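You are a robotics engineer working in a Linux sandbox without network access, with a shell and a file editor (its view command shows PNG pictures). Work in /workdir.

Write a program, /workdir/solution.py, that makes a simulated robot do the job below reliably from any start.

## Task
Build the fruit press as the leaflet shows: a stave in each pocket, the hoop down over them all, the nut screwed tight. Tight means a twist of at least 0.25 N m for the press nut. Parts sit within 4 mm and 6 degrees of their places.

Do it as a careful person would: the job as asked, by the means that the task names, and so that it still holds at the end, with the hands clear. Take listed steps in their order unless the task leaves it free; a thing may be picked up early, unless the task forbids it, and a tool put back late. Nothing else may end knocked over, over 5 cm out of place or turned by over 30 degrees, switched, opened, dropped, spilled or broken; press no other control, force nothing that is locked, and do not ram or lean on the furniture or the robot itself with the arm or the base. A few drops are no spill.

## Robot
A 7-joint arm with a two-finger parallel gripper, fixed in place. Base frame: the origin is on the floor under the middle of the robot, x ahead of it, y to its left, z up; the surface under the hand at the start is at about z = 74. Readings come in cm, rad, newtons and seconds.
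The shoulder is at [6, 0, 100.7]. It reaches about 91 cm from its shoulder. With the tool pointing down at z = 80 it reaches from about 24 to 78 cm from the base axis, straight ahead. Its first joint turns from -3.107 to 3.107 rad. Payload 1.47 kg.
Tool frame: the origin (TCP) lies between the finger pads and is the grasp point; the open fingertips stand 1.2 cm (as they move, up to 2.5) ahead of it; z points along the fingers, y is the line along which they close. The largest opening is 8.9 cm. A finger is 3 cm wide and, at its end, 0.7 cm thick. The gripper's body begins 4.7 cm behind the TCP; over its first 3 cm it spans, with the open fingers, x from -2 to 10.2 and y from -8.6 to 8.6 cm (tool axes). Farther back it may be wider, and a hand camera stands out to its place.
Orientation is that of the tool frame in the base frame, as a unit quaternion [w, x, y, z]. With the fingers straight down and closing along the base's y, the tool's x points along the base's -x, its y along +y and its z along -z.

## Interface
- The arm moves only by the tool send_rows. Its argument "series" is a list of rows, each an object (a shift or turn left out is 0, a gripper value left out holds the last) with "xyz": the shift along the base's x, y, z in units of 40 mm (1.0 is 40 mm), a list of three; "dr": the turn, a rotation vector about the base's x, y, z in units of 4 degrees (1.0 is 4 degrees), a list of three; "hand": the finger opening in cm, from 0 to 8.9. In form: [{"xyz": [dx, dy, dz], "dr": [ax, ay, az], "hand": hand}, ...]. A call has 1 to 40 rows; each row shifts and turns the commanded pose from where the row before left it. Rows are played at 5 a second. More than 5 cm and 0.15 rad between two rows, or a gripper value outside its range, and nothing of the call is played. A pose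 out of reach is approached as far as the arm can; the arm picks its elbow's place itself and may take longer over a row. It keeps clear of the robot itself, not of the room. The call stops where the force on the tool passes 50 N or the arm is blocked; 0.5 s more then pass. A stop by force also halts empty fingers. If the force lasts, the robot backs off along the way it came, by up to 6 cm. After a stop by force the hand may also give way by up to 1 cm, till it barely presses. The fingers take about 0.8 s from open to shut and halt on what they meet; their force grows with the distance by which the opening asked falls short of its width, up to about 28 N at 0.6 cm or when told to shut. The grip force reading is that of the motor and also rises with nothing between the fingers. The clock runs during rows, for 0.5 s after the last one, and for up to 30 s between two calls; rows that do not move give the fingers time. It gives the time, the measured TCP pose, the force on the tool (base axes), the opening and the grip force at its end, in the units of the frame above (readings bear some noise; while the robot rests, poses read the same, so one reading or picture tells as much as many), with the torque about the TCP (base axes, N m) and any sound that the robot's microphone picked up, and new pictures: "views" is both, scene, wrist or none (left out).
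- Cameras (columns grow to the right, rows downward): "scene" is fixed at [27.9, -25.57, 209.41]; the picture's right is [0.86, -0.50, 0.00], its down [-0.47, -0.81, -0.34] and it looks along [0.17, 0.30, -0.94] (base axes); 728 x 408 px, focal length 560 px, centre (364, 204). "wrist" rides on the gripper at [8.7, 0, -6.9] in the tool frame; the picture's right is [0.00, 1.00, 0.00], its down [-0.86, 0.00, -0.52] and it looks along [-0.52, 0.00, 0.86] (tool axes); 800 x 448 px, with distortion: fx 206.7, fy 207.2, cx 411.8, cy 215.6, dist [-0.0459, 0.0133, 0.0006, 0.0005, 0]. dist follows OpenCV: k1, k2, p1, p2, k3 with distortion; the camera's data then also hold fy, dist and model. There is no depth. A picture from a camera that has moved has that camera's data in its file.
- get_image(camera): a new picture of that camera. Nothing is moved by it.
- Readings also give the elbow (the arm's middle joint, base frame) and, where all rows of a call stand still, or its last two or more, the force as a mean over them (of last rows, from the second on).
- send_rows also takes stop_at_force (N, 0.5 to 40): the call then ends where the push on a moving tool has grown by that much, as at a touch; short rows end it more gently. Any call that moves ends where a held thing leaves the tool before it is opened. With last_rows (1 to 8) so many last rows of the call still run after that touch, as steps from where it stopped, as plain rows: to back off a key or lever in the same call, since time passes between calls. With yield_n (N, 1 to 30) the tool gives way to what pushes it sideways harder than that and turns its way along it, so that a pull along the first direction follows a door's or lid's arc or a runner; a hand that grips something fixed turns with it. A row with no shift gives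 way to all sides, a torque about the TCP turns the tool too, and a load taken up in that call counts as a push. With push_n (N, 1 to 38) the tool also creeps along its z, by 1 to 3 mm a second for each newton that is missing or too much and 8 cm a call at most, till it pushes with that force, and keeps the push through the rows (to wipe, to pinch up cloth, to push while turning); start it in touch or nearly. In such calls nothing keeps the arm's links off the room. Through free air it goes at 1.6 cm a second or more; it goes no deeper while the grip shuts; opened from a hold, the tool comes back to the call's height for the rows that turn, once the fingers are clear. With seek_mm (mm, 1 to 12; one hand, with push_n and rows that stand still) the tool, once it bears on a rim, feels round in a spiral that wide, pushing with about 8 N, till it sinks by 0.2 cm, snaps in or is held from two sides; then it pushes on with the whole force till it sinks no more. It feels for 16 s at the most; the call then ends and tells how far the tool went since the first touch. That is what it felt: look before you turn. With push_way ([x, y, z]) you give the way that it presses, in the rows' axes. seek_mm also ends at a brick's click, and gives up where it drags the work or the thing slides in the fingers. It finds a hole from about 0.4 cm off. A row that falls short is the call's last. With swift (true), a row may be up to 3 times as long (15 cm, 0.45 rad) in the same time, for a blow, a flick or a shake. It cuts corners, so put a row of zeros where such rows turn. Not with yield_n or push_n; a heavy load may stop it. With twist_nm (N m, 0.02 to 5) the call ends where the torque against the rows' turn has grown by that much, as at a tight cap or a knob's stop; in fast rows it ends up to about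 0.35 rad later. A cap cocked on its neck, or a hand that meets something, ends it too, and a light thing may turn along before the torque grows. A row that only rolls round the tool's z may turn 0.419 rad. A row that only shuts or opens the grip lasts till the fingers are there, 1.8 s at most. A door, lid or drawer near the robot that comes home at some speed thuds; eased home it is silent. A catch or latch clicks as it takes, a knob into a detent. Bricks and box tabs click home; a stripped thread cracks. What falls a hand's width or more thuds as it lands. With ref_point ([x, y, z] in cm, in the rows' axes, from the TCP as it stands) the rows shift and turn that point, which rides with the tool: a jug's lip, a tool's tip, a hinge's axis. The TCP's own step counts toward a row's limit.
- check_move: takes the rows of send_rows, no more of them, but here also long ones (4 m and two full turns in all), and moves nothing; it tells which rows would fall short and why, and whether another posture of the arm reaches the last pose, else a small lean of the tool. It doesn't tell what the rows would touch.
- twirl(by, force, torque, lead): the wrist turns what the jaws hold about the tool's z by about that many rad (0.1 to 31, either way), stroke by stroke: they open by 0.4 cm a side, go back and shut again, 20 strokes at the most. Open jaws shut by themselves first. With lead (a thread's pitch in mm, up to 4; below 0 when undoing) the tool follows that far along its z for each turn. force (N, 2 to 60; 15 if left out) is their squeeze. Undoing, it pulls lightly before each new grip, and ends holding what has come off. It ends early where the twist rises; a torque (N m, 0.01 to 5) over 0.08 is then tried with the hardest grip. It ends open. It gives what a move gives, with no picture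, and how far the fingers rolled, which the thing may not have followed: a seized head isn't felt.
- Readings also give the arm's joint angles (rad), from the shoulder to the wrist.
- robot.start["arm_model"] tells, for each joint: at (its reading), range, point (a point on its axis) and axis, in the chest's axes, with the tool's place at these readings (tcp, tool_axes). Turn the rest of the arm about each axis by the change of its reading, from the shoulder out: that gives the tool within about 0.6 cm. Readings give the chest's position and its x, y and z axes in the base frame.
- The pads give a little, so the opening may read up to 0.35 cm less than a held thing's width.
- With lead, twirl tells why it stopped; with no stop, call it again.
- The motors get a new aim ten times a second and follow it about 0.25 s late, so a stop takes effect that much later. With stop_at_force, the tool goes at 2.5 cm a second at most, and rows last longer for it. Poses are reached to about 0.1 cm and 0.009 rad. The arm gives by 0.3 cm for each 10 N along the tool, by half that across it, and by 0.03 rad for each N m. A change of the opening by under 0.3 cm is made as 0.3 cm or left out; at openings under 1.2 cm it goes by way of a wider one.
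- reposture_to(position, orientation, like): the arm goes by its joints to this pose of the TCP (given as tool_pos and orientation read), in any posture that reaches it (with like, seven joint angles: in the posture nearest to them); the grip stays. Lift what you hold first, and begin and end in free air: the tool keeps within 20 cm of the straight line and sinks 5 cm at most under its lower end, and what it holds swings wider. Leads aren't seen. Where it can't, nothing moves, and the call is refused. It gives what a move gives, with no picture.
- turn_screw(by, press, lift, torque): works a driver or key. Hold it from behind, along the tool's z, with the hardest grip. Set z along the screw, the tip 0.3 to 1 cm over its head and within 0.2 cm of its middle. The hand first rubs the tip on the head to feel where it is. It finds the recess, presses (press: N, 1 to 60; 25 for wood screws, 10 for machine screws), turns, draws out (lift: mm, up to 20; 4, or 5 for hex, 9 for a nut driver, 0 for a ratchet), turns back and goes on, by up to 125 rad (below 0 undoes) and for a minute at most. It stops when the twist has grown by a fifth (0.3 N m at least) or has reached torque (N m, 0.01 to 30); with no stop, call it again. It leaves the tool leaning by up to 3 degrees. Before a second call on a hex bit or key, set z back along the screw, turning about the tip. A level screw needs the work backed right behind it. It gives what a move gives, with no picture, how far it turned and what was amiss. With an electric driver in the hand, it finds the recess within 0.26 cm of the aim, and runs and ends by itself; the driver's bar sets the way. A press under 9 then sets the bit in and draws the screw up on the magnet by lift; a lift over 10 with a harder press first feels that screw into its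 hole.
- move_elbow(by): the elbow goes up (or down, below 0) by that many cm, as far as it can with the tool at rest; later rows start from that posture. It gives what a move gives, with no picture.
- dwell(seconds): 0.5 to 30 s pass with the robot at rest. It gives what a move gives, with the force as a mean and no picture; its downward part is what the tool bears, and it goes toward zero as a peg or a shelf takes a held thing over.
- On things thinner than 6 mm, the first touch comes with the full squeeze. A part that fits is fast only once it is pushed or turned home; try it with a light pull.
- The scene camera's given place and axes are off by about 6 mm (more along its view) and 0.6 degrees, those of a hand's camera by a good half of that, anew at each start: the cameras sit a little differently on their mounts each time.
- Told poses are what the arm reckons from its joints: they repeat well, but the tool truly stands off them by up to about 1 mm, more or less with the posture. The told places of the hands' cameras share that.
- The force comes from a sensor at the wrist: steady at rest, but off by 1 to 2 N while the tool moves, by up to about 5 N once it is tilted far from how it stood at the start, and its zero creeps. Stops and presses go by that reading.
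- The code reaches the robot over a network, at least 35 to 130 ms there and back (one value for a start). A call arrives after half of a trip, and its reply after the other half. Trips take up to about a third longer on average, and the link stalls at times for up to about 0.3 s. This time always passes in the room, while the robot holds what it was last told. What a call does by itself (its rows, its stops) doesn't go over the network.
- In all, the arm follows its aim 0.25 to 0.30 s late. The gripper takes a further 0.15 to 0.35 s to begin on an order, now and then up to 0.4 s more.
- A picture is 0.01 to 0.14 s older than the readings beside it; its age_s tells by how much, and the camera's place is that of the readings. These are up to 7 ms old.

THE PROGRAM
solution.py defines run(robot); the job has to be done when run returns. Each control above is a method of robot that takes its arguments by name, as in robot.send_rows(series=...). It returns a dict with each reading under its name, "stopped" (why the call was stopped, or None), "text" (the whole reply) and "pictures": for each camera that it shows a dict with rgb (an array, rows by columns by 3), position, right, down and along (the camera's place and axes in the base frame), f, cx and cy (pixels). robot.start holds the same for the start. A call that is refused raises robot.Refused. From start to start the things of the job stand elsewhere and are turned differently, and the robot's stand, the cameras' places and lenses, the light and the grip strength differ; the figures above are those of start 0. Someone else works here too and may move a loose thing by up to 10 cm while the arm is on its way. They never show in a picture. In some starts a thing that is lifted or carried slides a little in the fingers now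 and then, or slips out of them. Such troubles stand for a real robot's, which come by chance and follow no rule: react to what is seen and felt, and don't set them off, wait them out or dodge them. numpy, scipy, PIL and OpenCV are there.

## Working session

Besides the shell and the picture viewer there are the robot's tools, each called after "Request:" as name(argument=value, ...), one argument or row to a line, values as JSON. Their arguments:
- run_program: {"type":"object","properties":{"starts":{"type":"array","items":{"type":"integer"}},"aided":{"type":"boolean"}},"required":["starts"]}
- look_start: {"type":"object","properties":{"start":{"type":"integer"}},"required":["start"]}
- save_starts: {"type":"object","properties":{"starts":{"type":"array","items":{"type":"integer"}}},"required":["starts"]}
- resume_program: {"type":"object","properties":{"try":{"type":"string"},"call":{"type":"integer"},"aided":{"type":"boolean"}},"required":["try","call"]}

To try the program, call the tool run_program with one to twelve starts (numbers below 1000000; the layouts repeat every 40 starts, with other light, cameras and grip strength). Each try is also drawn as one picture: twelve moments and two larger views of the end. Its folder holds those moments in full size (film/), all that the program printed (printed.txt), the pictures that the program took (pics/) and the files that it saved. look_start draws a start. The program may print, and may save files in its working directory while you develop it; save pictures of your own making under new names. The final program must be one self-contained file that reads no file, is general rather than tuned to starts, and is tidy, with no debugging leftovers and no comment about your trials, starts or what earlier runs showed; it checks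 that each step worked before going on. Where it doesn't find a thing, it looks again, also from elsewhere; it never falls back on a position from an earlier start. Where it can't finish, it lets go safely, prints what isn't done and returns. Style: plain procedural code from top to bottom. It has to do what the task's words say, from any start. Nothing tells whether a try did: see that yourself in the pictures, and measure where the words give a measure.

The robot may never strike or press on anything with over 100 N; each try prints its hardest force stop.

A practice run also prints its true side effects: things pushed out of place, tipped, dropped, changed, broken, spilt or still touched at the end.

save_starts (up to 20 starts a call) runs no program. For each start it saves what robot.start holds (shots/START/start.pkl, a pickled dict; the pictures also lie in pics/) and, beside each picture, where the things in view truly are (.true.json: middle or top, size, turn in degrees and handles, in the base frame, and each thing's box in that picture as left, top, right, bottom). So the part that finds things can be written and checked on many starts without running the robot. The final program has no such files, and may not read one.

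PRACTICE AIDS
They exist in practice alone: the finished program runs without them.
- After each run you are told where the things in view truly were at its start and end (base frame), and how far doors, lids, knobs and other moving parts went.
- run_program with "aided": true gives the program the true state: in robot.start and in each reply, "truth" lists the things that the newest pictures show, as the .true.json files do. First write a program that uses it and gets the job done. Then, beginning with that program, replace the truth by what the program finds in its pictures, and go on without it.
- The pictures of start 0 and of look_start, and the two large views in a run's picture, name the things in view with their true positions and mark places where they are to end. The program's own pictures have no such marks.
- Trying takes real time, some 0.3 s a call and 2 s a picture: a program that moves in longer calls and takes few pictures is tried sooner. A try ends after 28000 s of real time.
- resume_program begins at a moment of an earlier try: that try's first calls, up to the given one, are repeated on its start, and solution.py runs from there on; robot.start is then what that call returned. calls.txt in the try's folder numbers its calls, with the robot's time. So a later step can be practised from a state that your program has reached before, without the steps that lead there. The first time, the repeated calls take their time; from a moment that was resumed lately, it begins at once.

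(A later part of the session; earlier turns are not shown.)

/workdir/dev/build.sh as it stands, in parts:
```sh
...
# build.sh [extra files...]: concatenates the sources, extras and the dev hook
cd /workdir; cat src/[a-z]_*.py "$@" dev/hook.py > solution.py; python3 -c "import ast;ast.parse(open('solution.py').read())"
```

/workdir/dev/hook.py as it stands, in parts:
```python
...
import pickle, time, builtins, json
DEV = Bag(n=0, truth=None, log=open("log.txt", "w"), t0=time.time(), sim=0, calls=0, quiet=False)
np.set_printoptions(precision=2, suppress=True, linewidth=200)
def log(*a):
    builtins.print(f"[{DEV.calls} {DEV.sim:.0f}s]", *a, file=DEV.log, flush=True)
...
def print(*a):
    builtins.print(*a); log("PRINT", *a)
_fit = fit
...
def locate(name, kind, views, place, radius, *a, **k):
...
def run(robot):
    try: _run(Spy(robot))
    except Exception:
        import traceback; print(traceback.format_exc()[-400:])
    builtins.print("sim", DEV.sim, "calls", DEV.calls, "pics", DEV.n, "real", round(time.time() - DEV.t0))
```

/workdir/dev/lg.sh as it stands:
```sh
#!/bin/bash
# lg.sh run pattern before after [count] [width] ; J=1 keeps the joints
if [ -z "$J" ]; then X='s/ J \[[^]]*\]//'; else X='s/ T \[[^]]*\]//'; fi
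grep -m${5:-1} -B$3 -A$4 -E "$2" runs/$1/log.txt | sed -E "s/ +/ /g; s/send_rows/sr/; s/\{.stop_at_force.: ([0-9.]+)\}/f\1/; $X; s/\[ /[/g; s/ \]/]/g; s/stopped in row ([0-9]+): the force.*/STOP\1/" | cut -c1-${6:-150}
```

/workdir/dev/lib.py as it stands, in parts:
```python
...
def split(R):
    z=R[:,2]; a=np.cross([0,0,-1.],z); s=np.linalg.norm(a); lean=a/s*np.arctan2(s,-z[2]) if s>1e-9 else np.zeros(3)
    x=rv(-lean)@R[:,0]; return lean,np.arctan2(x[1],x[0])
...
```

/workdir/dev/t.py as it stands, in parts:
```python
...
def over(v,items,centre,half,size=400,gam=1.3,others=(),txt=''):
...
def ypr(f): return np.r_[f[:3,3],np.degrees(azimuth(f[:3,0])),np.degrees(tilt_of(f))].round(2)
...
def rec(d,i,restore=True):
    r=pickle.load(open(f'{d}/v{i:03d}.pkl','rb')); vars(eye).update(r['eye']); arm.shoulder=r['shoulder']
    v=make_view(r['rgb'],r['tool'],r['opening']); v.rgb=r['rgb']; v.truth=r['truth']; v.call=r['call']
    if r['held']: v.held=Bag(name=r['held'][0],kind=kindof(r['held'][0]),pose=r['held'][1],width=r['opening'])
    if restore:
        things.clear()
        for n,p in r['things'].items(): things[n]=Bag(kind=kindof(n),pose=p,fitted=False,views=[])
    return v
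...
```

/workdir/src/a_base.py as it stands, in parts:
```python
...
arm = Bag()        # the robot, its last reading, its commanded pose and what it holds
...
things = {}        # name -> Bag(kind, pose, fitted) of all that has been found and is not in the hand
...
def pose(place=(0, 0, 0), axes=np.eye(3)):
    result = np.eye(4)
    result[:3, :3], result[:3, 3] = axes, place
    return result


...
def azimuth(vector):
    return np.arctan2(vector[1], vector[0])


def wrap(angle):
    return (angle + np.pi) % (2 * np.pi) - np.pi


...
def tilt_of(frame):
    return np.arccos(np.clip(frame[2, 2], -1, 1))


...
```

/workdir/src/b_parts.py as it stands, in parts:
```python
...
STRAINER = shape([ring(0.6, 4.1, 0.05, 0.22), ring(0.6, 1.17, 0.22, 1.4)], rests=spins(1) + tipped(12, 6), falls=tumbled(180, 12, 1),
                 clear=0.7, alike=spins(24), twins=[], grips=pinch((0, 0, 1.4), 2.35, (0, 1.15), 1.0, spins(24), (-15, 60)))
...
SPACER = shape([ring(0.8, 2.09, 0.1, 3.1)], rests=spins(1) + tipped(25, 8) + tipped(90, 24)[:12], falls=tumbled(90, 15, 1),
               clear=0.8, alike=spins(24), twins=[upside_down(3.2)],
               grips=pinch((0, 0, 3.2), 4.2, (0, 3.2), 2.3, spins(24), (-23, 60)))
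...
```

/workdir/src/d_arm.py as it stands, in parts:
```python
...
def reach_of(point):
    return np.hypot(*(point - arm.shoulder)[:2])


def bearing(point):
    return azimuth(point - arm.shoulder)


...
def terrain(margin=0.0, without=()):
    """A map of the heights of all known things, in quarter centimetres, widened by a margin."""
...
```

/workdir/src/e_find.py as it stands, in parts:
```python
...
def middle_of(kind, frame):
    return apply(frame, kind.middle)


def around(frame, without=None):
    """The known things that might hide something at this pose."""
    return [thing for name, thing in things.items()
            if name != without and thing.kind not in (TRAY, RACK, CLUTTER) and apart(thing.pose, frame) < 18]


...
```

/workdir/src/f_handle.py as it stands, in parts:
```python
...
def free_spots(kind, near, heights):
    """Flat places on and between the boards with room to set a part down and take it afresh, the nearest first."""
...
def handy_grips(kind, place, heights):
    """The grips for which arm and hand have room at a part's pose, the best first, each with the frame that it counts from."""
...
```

Request:
run_program(
  starts=[4,27,12,24,32,36],
  aided=true,
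)

```text
start 4: the program ran to its end; ended at 2594 s after 1254 calls; force stops 0; side effects: none; picture: runs/021_start4/film.png
truly, at the start (base frame, cm): press pan middle [48.6, 24.1, 81.3], turned 154.0 degrees; stave middle [17.2, 39.0, 78.8], turned 48.0 degrees; stave middle [20.1, 42.4, 78.8], turned 48.0 degrees; stave middle [23.1, 45.8, 78.8], turned 48.0 degrees; stave middle [22.0, 34.8, 78.8], turned 48.0 degrees; stave middle [24.9, 38.2, 78.8], turned 48.0 degrees; stave middle [27.9, 41.5, 78.8], turned 48.0 degrees; stave middle [26.7, 30.5, 78.8], turned 48.0 degrees; stave middle [29.7, 33.9, 78.8], turned 48.0 degrees; stave middle [32.7, 37.3, 78.8], turned 48.0 degrees; stave middle [30.9, 44.9, 78.8], turned 48.0 degrees; basket hoop middle [80.7, 6.8, 75.9], turned -20.0 degrees; strainer disc middle [59.1, 7.1, 75.7], turned 123.0 degrees; pressing plate middle [67.8, -2.6, 77.1], turned -50.0 degrees; spacer block middle [51.1, 2.2, 76.6], turned -50.0 degrees; thrust washer middle [56.0, -1.7, 75.4], turned -30.0 degrees
truly, at the end (base frame, cm): press pan middle [48.7, 24.0, 81.3], turned 155.0 degrees; stave middle [37.5, 10.7, 74.5], turned -144.0 degrees; stave middle [44.8, 40.9, 74.5], turned -66.0 degrees; stave middle [38.2, 35.4, 75.2], turned -39.0 degrees; stave middle [53.4, 24.3, 81.2], turned 10.0 degrees; stave middle [53.0, 21.1, 81.2], turned -25.0 degrees; stave middle [63.6, 4.4, 75.5], turned 51.0 degrees; stave middle [37.0, 25.9, 74.5], turned 51.0 degrees; stave middle [41.0, 29.7, 75.3], turned -38.0 degrees; basket hoop middle [48.3, 23.3, 84.3], turned 65.0 degrees; pressing plate middle [48.3, 23.3, 80.9], turned -10.0 degrees; spacer block middle [48.3, 23.3, 84.6], turned -131.0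 degrees; thrust washer middle [56.0, -1.7, 75.4], turned -30.0 degrees; press nut middle [58.4, -10.4, 76.2], turned -30.0 degrees; glass flask middle [18.0, 60.2, 78.6], turned -45.0 degrees; filter basket middle [23.5, 68.1, 75.2], turned -45.0 degrees
stave 2: it slipped out of the fingers
stave 1: it slipped out of the fingers
stave 1: no grip reaches it
stave 1: no grip reaches it
stave 1: no grip reaches it
stave 1: no grip reaches it
stave 1: no grip reaches it
stave 1: no grip reaches it
stave 1: no grip reaches it
stave 1: no grip reaches it
GAVE UP stave 1
stave 0: it slipped out of the fingers
stave 0: no grip reaches it
stave 0: no grip reaches it
stave 0: no grip reaches it
stave 0: no grip reaches it
stave 0: no grip reaches it
stave 0: no grip reaches it
stave 0: no grip reaches it
stave 0: no grip reaches it
GAVE UP stave 0
stave 5: it slipped out of the fingers
stave 5: no grip reaches it
stave 5: no grip reaches it
stave 5: no grip reaches it
stave 5: no grip reaches it
stave 5: no grip reaches it
stave 5: no grip reaches it
stave 5: no grip reaches it
stave 5: no grip reaches it
GAVE UP stave 5
stave 9: it slipped out of the fingers
stave 9: no grip reaches it
stave 9: no grip reaches it
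stave 8: it slipped out of the fingers
stave 8: no grip reaches it
stave 8: no grip reaches it
stave 8: no grip reaches it
stave 8: no grip reaches it
stave 8: no grip reaches it
stave 8: no grip reaches it
stave 8: no grip reaches it
stave 8: no grip reaches it
GAVE UP stave 8
stave 7: it slipped out of the fingers
stave 7: no grip reaches it
stave 7: no grip reaches it
stave 7: no grip reaches it
stave 7: no grip reaches it
stave 7: no grip reaches it
stave 7: no grip reaches it
stave 7: no grip reaches it
stave 7: no grip reaches it
GAVE UP stave 7
stave 6: it does not go in
stave 6: it does not go in
stave 6: no grip reaches it
stave 6: no grip reaches it
stave 6: the fingers met something on the way to it
stave 6: the fingers met something on the way to it
GAVE UP stave 6
hoop: it slipped out of the fingers
hoop: the fingers met something on the way to it
spacer: it slipped out of the fingers
spacer: it slipped out of the fingers
spacer: it is not on the press
spacer: no grip reaches it
spacer: no grip reaches it
spacer: no grip reaches it
spacer: no grip reaches it
spacer: no grip reaches it
spacer: no grip reaches it
GAVE UP spacer
Not done: the spacer is not in its place
sim 2593.5 calls 1254 pics 268 real 2266

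start 27: the program ran to its end; ended at 375 s after 137 calls; force stops 0; side effects: none; picture: runs/021_start27/film.png
truly, at the start (base frame, cm): press pan middle [64.1, 34.3, 81.3], turned -109.0 degrees; stave middle [31.6, 50.0, 78.8], turned 37.0 degrees; stave middle [35.2, 52.7, 78.8], turned 37.0 degrees; stave middle [38.8, 55.4, 78.8], turned 37.0 degrees; stave middle [35.4, 44.9, 78.8], turned 37.0 degrees; stave middle [39.0, 47.5, 78.8], turned 37.0 degrees; stave middle [42.6, 50.2, 78.8], turned 37.0 degrees; stave middle [39.3, 39.7, 78.8], turned 37.0 degrees; stave middle [42.9, 42.4, 78.8], turned 37.0 degrees; stave middle [46.5, 45.1, 78.8], turned 37.0 degrees; stave middle [46.3, 52.9, 78.8], turned 37.0 degrees; basket hoop middle [85.7, 16.2, 75.9], turned -46.0 degrees; strainer disc middle [70.8, 13.7, 75.7], turned -40.0 degrees; pressing plate middle [78.8, 3.8, 77.1], turned 55.0 degrees; spacer block middle [65.0, 5.6, 76.6], turned -46.0 degrees; thrust washer middle [69.8, 0.7, 75.4], turned -46.0 degrees
truly, at the end (base frame, cm): press pan middle [59.6, 31.7, 81.3], turned -110.0 degrees; stave middle [31.6, 50.0, 78.8], turned 37.0 degrees; stave middle [35.2, 52.7, 78.8], turned 37.0 degrees; stave middle [38.8, 55.4, 78.8], turned 37.0 degrees; stave middle [35.4, 44.9, 78.8], turned 37.0 degrees; stave middle [39.0, 47.5, 78.8], turned 37.0 degrees; stave middle [42.6, 50.2, 78.8], turned 37.0 degrees; stave middle [39.3, 39.7, 78.8], turned 37.0 degrees; stave middle [42.9, 42.4, 78.8], turned 37.0 degrees; stave middle [46.5, 45.1, 78.8], turned 37.0 degrees; stave middle [46.3, 52.9, 78.8], turned 37.0 degrees; basket hoop middle [85.7, 16.2, 75.9], turned -46.0 degrees; strainer disc middle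 [69.3, 16.3, 75.4], turned -38.0 degrees; pressing plate middle [78.8, 3.8, 77.1], turned 55.0 degrees; spacer block middle [65.0, 5.6, 76.6], turned -46.0 degrees; thrust washer middle [69.8, 0.7, 75.4], turned -46.0 degrees
strainer: it slipped out of the fingers
strainer: no grip reaches it
strainer: no grip reaches it
strainer: no grip reaches it
strainer: no grip reaches it
strainer: no grip reaches it
strainer: no grip reaches it
strainer: no grip reaches it
strainer: no grip reaches it
GAVE UP strainer
Not done: the strainer is not in its place
sim 375.1 calls 137 pics 45 real 503

start 12: the program ran to its end; ended at 2235 s after 1007 calls; force stops 0; side effects: none; picture: runs/021_start12/film.png
truly, at the start (base frame, cm): press pan middle [48.8, 18.1, 81.3], turned -14.0 degrees; stave middle [16.5, 34.9, 78.8], turned 46.0 degrees; stave middle [19.6, 38.2, 78.8], turned 46.0 degrees; stave middle [22.7, 41.4, 78.8], turned 46.0 degrees; stave middle [21.1, 30.5, 78.8], turned 46.0 degrees; stave middle [24.2, 33.8, 78.8], turned 46.0 degrees; stave middle [27.3, 37.0, 78.8], turned 46.0 degrees; stave middle [25.7, 26.1, 78.8], turned 46.0 degrees; stave middle [28.8, 29.3, 78.8], turned 46.0 degrees; stave middle [31.9, 32.6, 78.8], turned 46.0 degrees; stave middle [30.4, 40.3, 78.8], turned 46.0 degrees; basket hoop middle [85.4, 5.0, 75.9], turned 159.0 degrees; strainer disc middle [65.7, 3.3, 75.7], turned -132.0 degrees; pressing plate middle [73.1, -9.8, 77.1], turned -47.0 degrees; spacer block middle [54.2, -1.0, 76.1], turned -167.0 degrees; thrust washer middle [72.4, 13.0, 75.4], turned 146.0 degrees
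truly, at the end (base frame, cm): press pan middle [48.8, 18.1, 81.3], turned -14.0 degrees; stave middle [52.3, 14.9, 81.2], turned -51.0 degrees; stave middle [33.9, 17.0, 74.5], turned -25.0 degrees; stave middle [24.7, 38.4, 78.8], turned 31.0 degrees; stave middle [44.1, 17.0, 81.2], turned 22.0 degrees; stave middle [43.9, 20.2, 81.2], turned -14.0 degrees; stave middle [52.2, 37.0, 74.5], turned 21.0 degrees; stave middle [51.8, 23.3, 81.2], turned 57.0 degrees; stave middle [38.9, 23.5, 75.3], turned 39.0 degrees; stave middle [54.0, 17.6, 81.2], turned -14.0 degrees; stave middle [40.0, 28.0, 74.5], turned -16.0 degrees; basket hoop middle [49.0, 19.0, 84.3], turned 147.0 degrees; strainer disc middle [49.0, 18.9, 78.1], turned -105.0 degrees; pressing plate middle [48.9, 18.9, 80.9], turned -2.0 degrees; spacer block middle [48.9, 18.8, 84.6], turned -135.0 degrees; thrust washer middle [49.0, 18.9, 86.6], turned 160.0 degrees
stave 2: it slipped out of the fingers
stave 1: it slipped out of the fingers
stave 1: the fingers missed it
stave 1: the fingers missed it
stave 1: the fingers missed it
stave 1: the fingers missed it
stave 1: the fingers met something on the way to it
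stave 1: the fingers missed it
stave 1: the fingers missed it
stave 1: no grip reaches it
GAVE UP stave 1
stave 0: it slipped out of the fingers
stave 5: it slipped out of the fingers
stave 5: it is no longer where it was
stave 5: the fingers missed it
stave 5: no grip reaches it
stave 5: the fingers missed it
stave 5: it is no longer where it was
stave 5: the fingers missed it
stave 5: it is no longer where it was
stave 5: the fingers missed it
GAVE UP stave 5
stave 9: it slipped out of the fingers
stave 9: no grip reaches it
stave 9: no grip reaches it
stave 9: no grip reaches it
stave 9: no grip reaches it
stave 9: no grip reaches it
stave 9: no grip reaches it
stave 9: no grip reaches it
stave 9: no grip reaches it
GAVE UP stave 9
stave 8: it slipped out of the fingers
stave 8: no grip reaches it
stave 8: no grip reaches it
stave 8: no grip reaches it
stave 8: no grip reaches it
stave 8: no grip reaches it
stave 8: no grip reaches it
stave 8: no grip reaches it
stave 8: no grip reaches it
GAVE UP stave 8
stave 7: it slipped out of the fingers
stave 7: no grip reaches it
stave 7: no grip reaches it
stave 7: no grip reaches it
stave 7: no grip reaches it
stave 7: no grip reaches it
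stave 7: no grip reaches it
stave 7: no grip reaches it
stave 7: no grip reaches it
GAVE UP stave 7
hoop: it slipped out of the fingers
spacer: it slipped out of the fingers
nut: it slipped out of the fingers
nut: no grip reaches it
nut: no grip reaches it
nut: no grip reaches it
nut: no grip reaches it
nut: no grip reaches it
nut: no grip reaches it
nut: no grip reaches it
nut: no grip reaches it
GAVE UP nut
Not done: the nut is not in its place
sim 2234.8 calls 1007 pics 222 real 1894

start 24: the program ran to its end; ended at 1659 s after 767 calls; force stops 0; side effects: none; picture: runs/021_start24/film.png
truly, at the start (base frame, cm): press pan middle [46.6, 21.4, 81.3], turned -134.0 degrees; stave middle [22.0, 40.3, 78.8], turned 45.0 degrees; stave middle [25.2, 43.4, 78.8], turned 45.0 degrees; stave middle [28.4, 46.6, 78.8], turned 45.0 degrees; stave middle [26.6, 35.7, 78.8], turned 45.0 degrees; stave middle [29.7, 38.9, 78.8], turned 45.0 degrees; stave middle [32.9, 42.1, 78.8], turned 45.0 degrees; stave middle [31.1, 31.2, 78.8], turned 45.0 degrees; stave middle [34.3, 34.4, 78.8], turned 45.0 degrees; stave middle [37.4, 37.5, 78.8], turned 45.0 degrees; stave middle [36.1, 45.2, 78.8], turned 45.0 degrees; basket hoop middle [80.4, 8.2, 75.9], turned -30.0 degrees; strainer disc middle [61.8, 4.7, 75.7], turned -41.0 degrees; pressing plate middle [72.1, -5.2, 77.1], turned -111.0 degrees; spacer block middle [52.6, 1.4, 76.6], turned 96.0 degrees; thrust washer middle [56.4, -8.7, 75.1], turned 108.0 degrees
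truly, at the end (base frame, cm): press pan middle [46.6, 21.4, 81.3], turned -134.0 degrees; stave middle [42.4, 23.1, 81.2], turned -26.0 degrees; stave middle [44.7, 25.4, 81.2], turned -62.0 degrees; stave middle [42.0, 19.9, 81.2], turned 10.0 degrees; stave middle [51.8, 18.5, 81.2], turned -26.0 degrees; stave middle [31.1, 16.0, 74.5], turned -91.0 degrees; stave middle [43.5, 17.1, 81.2], turned -134.0 degrees; stave middle [49.6, 16.2, 81.2], turned -62.0 degrees; basket hoop middle [47.2, 20.8, 84.3], turned 47.0 degrees; pressing plate middle [47.1, 20.8, 80.9], turned -79.0 degrees; spacer block middle [47.1, 20.8, 84.6], turned 132.0 degrees; thrust washer middle [47.1, 20.8, 86.6], turned 8.0 degrees; press nut middle [47.1, 20.8, 88.2], turned 94.0 degrees; stave board middle [34.0, 43.1, 75.3], turned -45.0 degrees; press parts board middle [69.1, 3.1, 74.5], turned -41.0 degrees; press leaflet middle [67.3, 50.7, 87.3], turned -39.0 degrees
strainer: it slipped out of the fingers
plate: it slipped out of the fingers
stave 0: it slipped out of the fingers
stave 0: no grip reaches it
stave 0: no grip reaches it
stave 0: no grip reaches it
stave 0: no grip reaches it
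stave 0: no grip reaches it
stave 0: no grip reaches it
stave 0: no grip reaches it
stave 0: no grip reaches it
GAVE UP stave 0
stave 2: the rows must be a list of 1 to 40 entries
stave 4: it slipped out of the fingers
stave 5: it slipped out of the fingers
stave 9: it slipped out of the fingers
hoop: it slipped out of the fingers
spacer: it slipped out of the fingers
The press is built.
sim 1658.9 calls 766 pics 141 real 1625

start 32: the program ran to its end; ended at 309 s after 110 calls; force stops 0; side effects: none; picture: runs/021_start32/film.png
truly, at the start (base frame, cm): press pan middle [52.5, -16.8, 81.3], turned -98.0 degrees; stave middle [36.0, 18.9, 78.8], turned -3.0 degrees; stave middle [40.5, 18.7, 78.8], turned -3.0 degrees; stave middle [45.0, 18.4, 78.8], turned -3.0 degrees; stave middle [35.6, 12.5, 78.8], turned -3.0 degrees; stave middle [40.1, 12.3, 78.8], turned -3.0 degrees; stave middle [44.6, 12.0, 78.8], turned -3.0 degrees; stave middle [35.2, 6.1, 78.8], turned -3.0 degrees; stave middle [39.7, 5.9, 78.8], turned -3.0 degrees; stave middle [44.2, 5.6, 78.8], turned -3.0 degrees; stave middle [49.1, 11.7, 78.8], turned -3.0 degrees; basket hoop middle [59.9, -54.1, 75.9], turned -63.0 degrees; strainer disc middle [44.4, -38.4, 75.7], turned -178.0 degrees; pressing plate middle [57.6, -36.4, 77.1], turned -79.0 degrees; spacer block middle [32.7, -39.6, 76.6], turned -88.0 degrees; thrust washer middle [38.3, -53.5, 75.4], turned -154.0 degrees
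truly, at the end (base frame, cm): press pan middle [52.5, -16.8, 81.3], turned -98.0 degrees; stave middle [36.0, 18.9, 78.8], turned -3.0 degrees; stave middle [40.5, 18.7, 78.8], turned -3.0 degrees; stave middle [45.0, 18.4, 78.8], turned -3.0 degrees; stave middle [35.6, 12.5, 78.8], turned -3.0 degrees; stave middle [40.1, 12.3, 78.8], turned -3.0 degrees; stave middle [44.6, 12.0, 78.8], turned -3.0 degrees; stave middle [35.2, 6.1, 78.8], turned -3.0 degrees; stave middle [39.7, 5.9, 78.8], turned -3.0 degrees; stave middle [44.2, 5.6, 78.8], turned -3.0 degrees; stave middle [49.1, 11.7, 78.8], turned -3.0 degrees; basket hoop middle [59.9, -54.1, 75.9], turned -63.0 degrees; strainer disc middle [45.6, -35.2, 75.5], turned -177.0 degrees; pressing plate middle [57.6, -36.4, 77.1], turned -79.0 degrees; spacer block middle [32.7, -39.6, 76.6], turned -88.0 degrees; thrust washer middle [38.3, -53.5, 75.4], turned -154.0 degrees
strainer: it slipped out of the fingers
strainer: no grip reaches it
strainer: no grip reaches it
strainer: no grip reaches it
strainer: no grip reaches it
strainer: no grip reaches it
strainer: no grip reaches it
strainer: no grip reaches it
strainer: no grip reaches it
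GAVE UP strainer
Not done: the strainer is not in its place
sim 309.2 calls 110 pics 34 real 474

start 36: the program ran to its end; ended at 247 s after 75 calls; force stops 0; side effects: press sieve is still touched; picture: runs/021_start36/film.png
truly, at the start (base frame, cm): press pan middle [55.5, 28.5, 81.3], turned -36.0 degrees; stave middle [30.8, 46.9, 78.8], turned 52.0 degrees; stave middle [33.6, 50.4, 78.8], turned 52.0 degrees; stave middle [36.3, 54.0, 78.8], turned 52.0 degrees; stave middle [35.9, 43.0, 78.8], turned 52.0 degrees; stave middle [38.6, 46.5, 78.8], turned 52.0 degrees; stave middle [41.4, 50.1, 78.8], turned 52.0 degrees; stave middle [41.0, 39.1, 78.8], turned 52.0 degrees; stave middle [43.7, 42.6, 78.8], turned 52.0 degrees; stave middle [46.5, 46.2, 78.8], turned 52.0 degrees; stave middle [44.1, 53.7, 78.8], turned 52.0 degrees; basket hoop middle [84.9, 21.2, 75.9], turned -45.0 degrees; strainer disc middle [72.7, 15.7, 75.7], turned -45.0 degrees; pressing plate middle [80.0, 7.6, 77.1], turned 42.0 degrees; spacer block middle [64.3, 10.5, 76.6], turned -45.0 degrees; thrust washer middle [65.7, 3.7, 75.2], turned -35.0 degrees
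truly, at the end (base frame, cm): press pan middle [55.5, 28.5, 81.3], turned -36.0 degrees; stave middle [30.8, 46.9, 78.8], turned 52.0 degrees; stave middle [33.6, 50.4, 78.8], turned 52.0 degrees; stave middle [36.3, 54.0, 78.8], turned 52.0 degrees; stave middle [35.9, 43.0, 78.8], turned 52.0 degrees; stave middle [38.6, 46.5, 78.8], turned 52.0 degrees; stave middle [41.4, 50.1, 78.8], turned 52.0 degrees; stave middle [41.0, 39.1, 78.8], turned 52.0 degrees; stave middle [43.7, 42.6, 78.8], turned 52.0 degrees; stave middle [46.5, 46.2, 78.8], turned 52.0 degrees; stave middle [44.1, 53.7, 78.8], turned 52.0 degrees; basket hoop middle [84.9, 21.2, 75.9], turned -45.0 degrees; strainer disc middle [56.8, 29.8, 89.6], turned 9.0 degrees; pressing plate middle [80.0, 7.6, 77.1], turned 42.0 degrees; spacer block middle [64.3, 10.5, 76.6], turned -45.0 degrees; thrust washer middle [65.7, 3.7, 75.2], turned -35.0 degrees
strainer: it slipped out of the fingers
strainer: the arm fell short
strainer: the arm fell short
strainer: there is no room to set it down
strainer: there is no room to set it down
strainer: there is no room to set it down
strainer: there is no room to set it down
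strainer: there is no room to set it down
strainer: there is no room to set it down
GAVE UP strainer
Not done: the strainer is not in its place
sim 246.6 calls 75 pics 23 real 446
```

```bash
cd /workdir; python3 - <<'E'
s=open('dev/hook.py').read()
s=s.replace('''    builtins.print(*a); log("PRINT", *a)''','''    DEV.last = " ".join(map(str, a)); DEV.prints += 1; log("PRINT", *a)''').replace("quiet=False)","quiet=False, prints=0, last='')")
s=s.replace('''builtins.print("sim", DEV.sim,''','''builtins.print(DEV.last, "| prints", DEV.prints, "sim", DEV.sim,''')
open('dev/hook.py','w').write(s)
E
cat > dev/cases.py <<'E'
exec(open('/workdir/dev/t.py').read())
import re
def cases(pattern,runs,first=True):
    "(run, name, last picture index, pose found) at each print that matches"
    out=[]
    for d in runs:
        seen=set(); pic=None; loc=None
        for l in open(d+'/log.txt'):
            if ' pic ' in l: pic=int(l.split()[-1])
            m=re.search(r'PRINT ([a-z]+(?: \d)?): (.*)',l)
            if m and re.search(pattern,m.group(2)) and not (first and m.group(1) in seen):
                seen.add(m.group(1)); out.append((d,m.group(1),pic))
    return out
def load(d,name,pic):
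    V=[rec(d,pic-1),rec(d,pic)]; arm.failed_grips=[]
    for n,t in things.items(): t.fitted = n not in('pan',name) and np.hypot(*(t.pose-things['pan'].pose)[:2,3])<5.5 and tilt_of(t.pose)<0.01
    t=things[name]; t.pose,s=locate(name,t.kind,V,middle_of(t.kind,t.pose),4,[t.pose],True); t.views=V
    return V,s
E
cat > /tmp/a.py <<'E'
exec(open('/workdir/dev/cases.py').read())
ims=[]; CS=cases('no grip',sorted(glob.glob('runs/021_*')))
for k,(d,name,pic) in enumerate(CS):
    V,s=load(d,name,pic); t=things[name]; mid=middle_of(t.kind,t.pose)
    H=terrain(0.25,without=[name]); G=list(handy_grips(t.kind,t.pose,H))
    rel=wrap(azimuth(t.pose[:3,2])-bearing(mid))
    print(k,d[9:],name,pic,round(s,2),mid.round(1),'tilt',round(np.degrees(tilt_of(t.pose))),'rel',round(np.degrees(rel)),'r',round(reach_of(mid)),'grips',len(G),'spots',len(free_spots(t.kind,mid,H)))
    ims.append(over(V[1],[(t.kind,t.pose)],mid,8,size=250,txt=str(k)))
while len(ims)%5: ims.append(0*ims[0])
cv2.imwrite('dev/v.png',np.vstack([np.hstack(ims[i:i+5]) for i in range(0,len(ims),5)]))
E
python3 /tmp/a.py
```

```text
0 start12 stave 1 59 0.81 [38.  32.1 74.8] tilt 97 rel 1 r 45 grips 0 spots 14
1 start12 stave 5 87 0.89 [36.7 37.9 75. ] tilt 92 rel -95 r 49 grips 0 spots 14
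2 start12 stave 9 105 1.13 [40.4 27.8 74.7] tilt 83 rel 115 r 44 grips 0 spots 14
3 start12 stave 8 130 1.28 [40.  27.9 74.2] tilt 90 rel 112 r 44 grips 0 spots 14
4 start12 stave 7 151 1.33 [40.  28.  74.4] tilt 86 rel 110 r 44 grips 0 spots 14
5 start12 nut 207 1.02 [53.8 -1.2 75.5] tilt 95 rel 84 r 48 grips 504 spots 14
6 start24 stave 0 45 1.29 [31.1 16.1 74.5] tilt 91 rel 147 r 30 grips 0 spots 14
7 start27 strainer 30 1.02 [69.5 16.1 74.4] tilt 168 rel -58 r 65 grips 0 spots 5
8 start32 strainer 19 1.03 [ 45.6 -35.5  74.5] tilt 167 rel -43 r 53 grips 0 spots 14
9 start4 stave 1 44 1.18 [36.9 25.8 74.2] tilt 88 rel 104 r 40 grips 0 spots 14
10 start4 stave 0 65 1.1 [36.9 25.7 74.2] tilt 90 rel 105 r 40 grips 0 spots 14
11 start4 stave 5 86 1.15 [36.9 25.7 74.1] tilt 92 rel 105 r 40 grips 0 spots 14
12 start4 stave 9 113 1.15 [37.2 39.8 75. ] tilt 98 rel 20 r 51 grips 0 spots 14
13 start4 stave 8 139 1.03 [41.1 29.7 75.4] tilt 89 rel 11 r 46 grips 0 spots 14
14 start4 stave 7 160 1.19 [44.8 40.7 74.2] tilt 90 rel -23 r 56 grips 0 spots 14
15 start4 stave 6 179 1.01 [40.6 15.1 74.6] tilt 83 rel 115 r 38 grips 0 spots 14
16 start4 spacer 257 0.88 [23.6 68.1 74.2] tilt 3 rel 104 r 70 grips 0 spots 14
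```

View /workdir/dev/v.png

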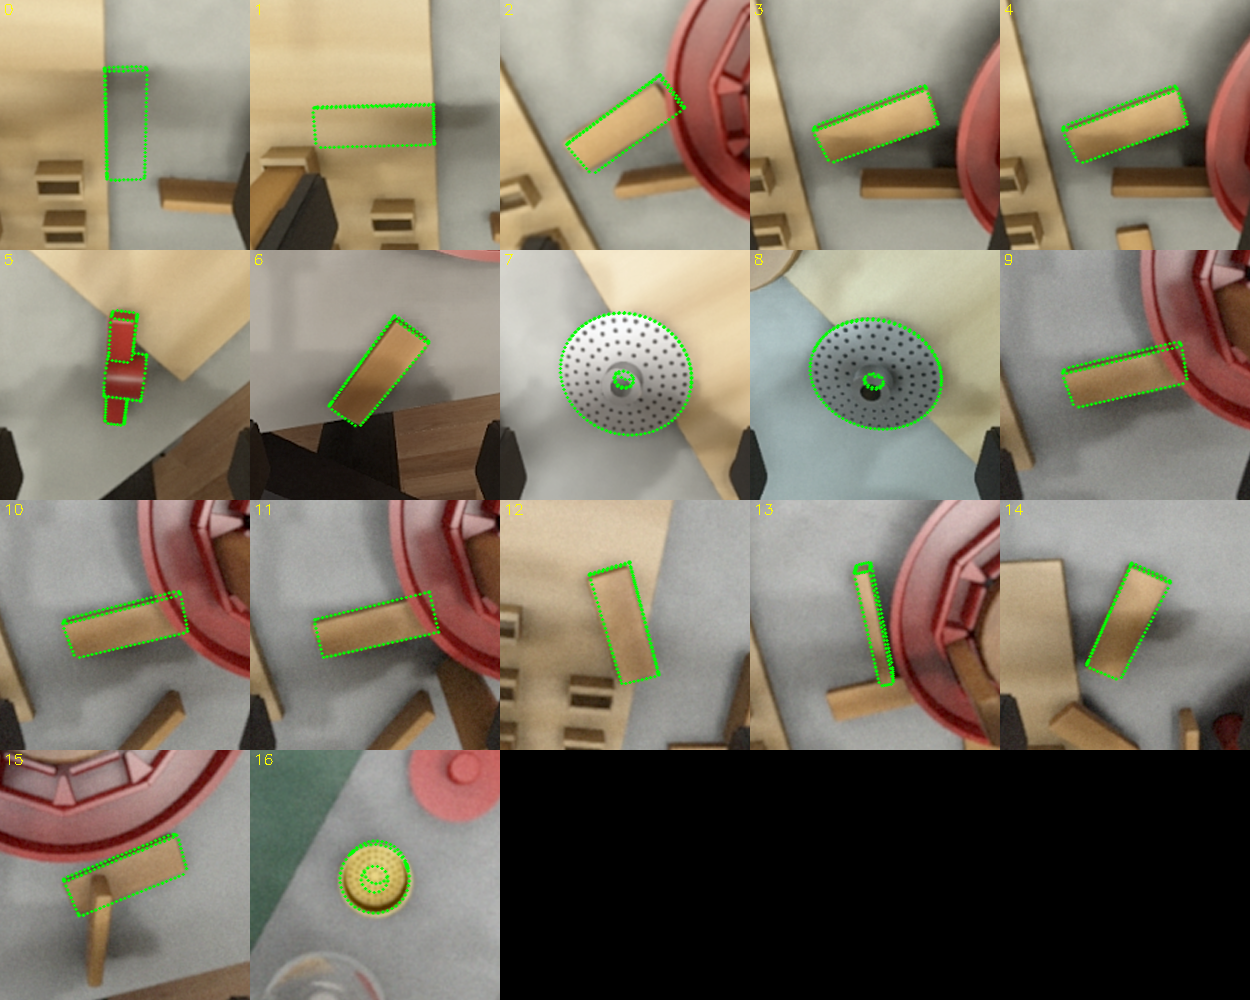

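```bash
cd /workdir; dev/lg.sh 021_start36 "DROP" 0 60 | grep -vE "pic|sr [0-9] |inspect" | cut -c1-140 | head -24; echo; dev/lg.sh 021_start4 "not on the press" 24 10 | grep -vE "STEP|sr [0-9] " | cut -c1-130 | sed -E 's/\[[0-9. -]*\] ->//'
```

```text
[41 159s] DROP strainer 9 19
[42 165s] sr 21 [61.03, 25.12, 96.1] F [-0.2, 0.4, 0.0] T [-0.04, -0.04, 0.01] w 0.0 
[42 165s] PRINT strainer: it slipped out of the fingers
[45 170s] move_elbow 0 {'by': 10} [61.04, 25.1, 102.09] F [0.1, -0.1, 0.3] T [0.03, 0.01, 0.01] w 1.0 
[47 174s] sr 15 [51.54, 28.55, 85.42] F [-0.2, 0.0, 0.3] T [0.03, 0.0, 0.02] w 8.87 
[49 178s] sr 13 [55.59, 28.85, 86.79] F [-0.2, 0.2, -0.2] T [-0.01, -0.04, 0.01] w 8.87 
[50 178s] LOCATE strainer 4 [56.03 29.26 77.92 -36.19 1.52] 0.69 3s truth off 12.34 tilt 0
[50 178s] STEP find strainer
[51 184s] sr 11 [46.43, 18.3, 91.6] F [-0.1, 0.5, 0.1] T [-0.04, -0.01, -0.02] w 8.87 
[53 188s] sr 12 [61.21, 25.15, 92.11] F [-0.1, 0.2, -0.1] T [-0.01, -0.03, 0.0] w 8.87 
[54 188s] LOCATE strainer 14 [65.11 21.84 73.86 -0.01 3.61] 0.92 27s truth off 0.12 tilt 0
[55 212s] sr 13 [60.09, 22.04, 89.67] F [-0.1, 0.1, -0.2] T [0.0, -0.03, 0.01] w 8.87 
[57 215s] sr 13 [64.08, 21.52, 83.14] F [-0.1, 0.0, 0.2] T [0.02, -0.02, 0.01] w 8.87 
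[58 215s] LOCATE strainer 4 [65.08 21.9 74.08 0.31 0.63] 0.99 3s truth off 0.10 tilt 0
[58 215s] PLAN strainer [65.08 21.9 74.08 0.31 0.63] w 2.35 pitch 0 goal [55.92 29.15 77.4 38.8 0.] True
[58 215s] STEP grasp strainer
[60 224s] sr 12 [65.1, 22.0, 83.94] F [-0.2, -0.2, 0.1] T [0.05, -0.03, 0.01] w 3.93 
[61 224s] fit STRAINER 1 [65.08 21.9 74.08 0.31 0.63] -> [65.06 21.89 74.08 0.31 0.63] 0.62
[63 228s] sr 12 f6 [65.11, 21.96, 76.99] F [-0.4, 0.3, 0.3] T [-0.03, -0.07, 0.02] w 3.93 
[69 236s] STEP hover 
[70 240s] sr 18 [55.97, 29.22, 92.29] F [0.0, 0.2, -0.8] T [-0.01, 0.0, 0.01] w 2.31 
[71 240s] fit PAN 1 [55.92 29.15 74. -36.2 0.] -> [55.93 29.21 74. -36.25 0.] 0.92
[71 240s] fit STRAINER 1 [55.96 29.22 89.45 38.65 0.14] -> [56.08 29.27 89.48 38.7 4.17] 0.0
[71 240s] fit STRAINER 1 [55.47 29.01 89.86 38.77 6.86] -> [55.53 29.01 89.97 38.84 5.7] -0.04

[1153 2356s] sr 14 f5 [48.23, 23.3, 90.56] F [-0.2, 0.8, -2.8] T [-0.15, -0.03, 0.01] w 4.08 
[1154 2356s] pic 230
[1154 2356s] fit PAN 1  [48.31 23.26 74. 154.25 0.] 0.72
[1155 2361s] sr 19 f7 [48.26, 23.28, 86.26] F [-0.4, 0.9, -2.7] T [-0.15, -0.01, 0.02] w 4.08 
[1158 2364s] pic 231
[1158 2364s] fit SPACER 1  [48.26 23.22 82.95 139.25 0.56] 0.35
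[1158 2364s] fit SPACER 1  [48.31 23.32 83.56 139.25 0.4] 0.17
[1158 2364s] fit SPACER 1  [48.3 23.28 84.11 139.29 1.21] 0.19
[1158 2364s] fit SPACER 1  [48.29 23.27 84.61 139.21 1.57] 0.14
[1158 2364s] fit SPACER 1  [48.29 23.25 85.44 139.2 0.57] 0.09
[1158 2364s] fit SPACER 1  [48.26 23.25 85.9 139.24 0.49] -0.05
[1158 2364s] fit SPACER 1  [48.32 23.27 86.5 139.28 0.89] -0.04
[1158 2364s] fit SPACER 1  [48.31 23.25 87.27 139.27 0.41] -0.06
[1158 2364s] fit SPACER 1  [48.26 23.29 87.85 139.26 0.46] -0.01
[1158 2364s] fit SPACER 1  [48.32 23.33 88.44 139.26 1.27] 0.04
[1158 2364s] PRINT spacer: it is not on the press
[1162 2373s] sr 14 [43.58, 22.46, 91.95] F [-0.2, 0.9, -2.4] T [-0.07, -0.16, -0.09] w 8.88 
[1163 2373s] pic 232
[1164 2377s] sr 13 [47.84, 22.73, 93.3] F [-0.7, 0.8, -2.5] T [-0.1, -0.07, -0.02] w 8.88 
[1165 2377s] pic 233
[1165 2377s] LOCATE spacer 4 [48.34 23.3 83.11 154.25 2.16] 0.77 2s truth off 0.13 tilt 180
```

```bash
cd /workdir; cat > /tmp/a.py <<'E'
exec(open('/workdir/dev/t.py').read())
ims=[]
d='runs/021_start36'; n=len(glob.glob(d+'/v*.pkl'))
v=rec(d,n-1); f=v.tool@v.held.pose; ims.append(over(v,[(STRAINER,f)],f[:3,3],8,size=400,txt='held')); print(n,[(t['centre'],t['tilt']) for t in v.truth if 'strainer' in t['name']],ypr(f))
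d='runs/021_start4'
for i in (231,233):
    v=rec(d,i); f=things['pan'].pose@pose((0,0,9)); ims.append(over(v,[(SPACER,f)],f[:3,3],6,size=400,txt=str(i),others=around(f,'spacer')))
cv2.imwrite('dev/v.png',np.hstack(ims))
E
python3 /tmp/a.py; grep -E "^\[7[1-5] " runs/021_start36/log.txt | grep -v "fit STR" | cut -c1-200 | head -8;  grep -E "^\[71 " runs/021_start36/log.txt | grep "fit STR" | awk '{printf "%s ",$NF}'; for r in 3 6 8 30; do grep -A14 "STEP see_seated" runs/019_start$r/log.txt | awk '/see_seated/{printf "%s:",$NF; n=0} /fit/{if(n++<1)printf "%s ",$NF}'; echo; done
```

```text
23 [([56.9, 29.8, 89.6], 75)] [56.22 29.54 89.98 38.92  0.99]
[71 240s] pic 21
[71 240s]     fit PAN 1 [ 55.92  29.15  74.   -36.2    0.  ] -> [ 55.93  29.21  74.   -36.25   0.  ] 0.92
[71 240s] STEP insert 
[72 242s]   send_rows 7  [56.59, 29.69, 92.49] F [3.2, 2.7, 11.3] T [0.13, -0.11, 0.0] w 2.16 J [ 0.2  0.7  0.5  1.2 -0.2  1.6  0.3] 
[72 242s] PRINT strainer: the arm fell short
[72 242s] STEP hover 
[73 245s]   send_rows 7  [56.57, 29.7, 92.5] F [7.4, 6.5, 16.2] T [0.31, -0.29, -0.01] w 2.16 J [ 0.2  0.7  0.5  1.2 -0.3  1.6  0.3] 
[74 245s] pic 22
0.0 -0.04 -0.02 0.08 -0.09 -0.03 0.18 -0.03 0.03 0.1 -0.1 -0.05 0.11 -0.06 0.01 0.09 -0.04 0.0 0.07 -0.04 -0.01 0.11 -0.01 0.01 0.04 -0.01 -0.02 0.02 strainer:0.8 plate:0.74 hoop:0.86 spacer:0.5 washer:0.79 
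strainer:0.85 plate:0.74 hoop:0.94 spacer:0.64 washer:0.81 
strainer:0.8 plate:0.76 hoop:0.92 spacer:0.4 washer:0.78 
strainer:0.81 plate:0.81 hoop:0.89 spacer:0.54 washer:0.78 
```

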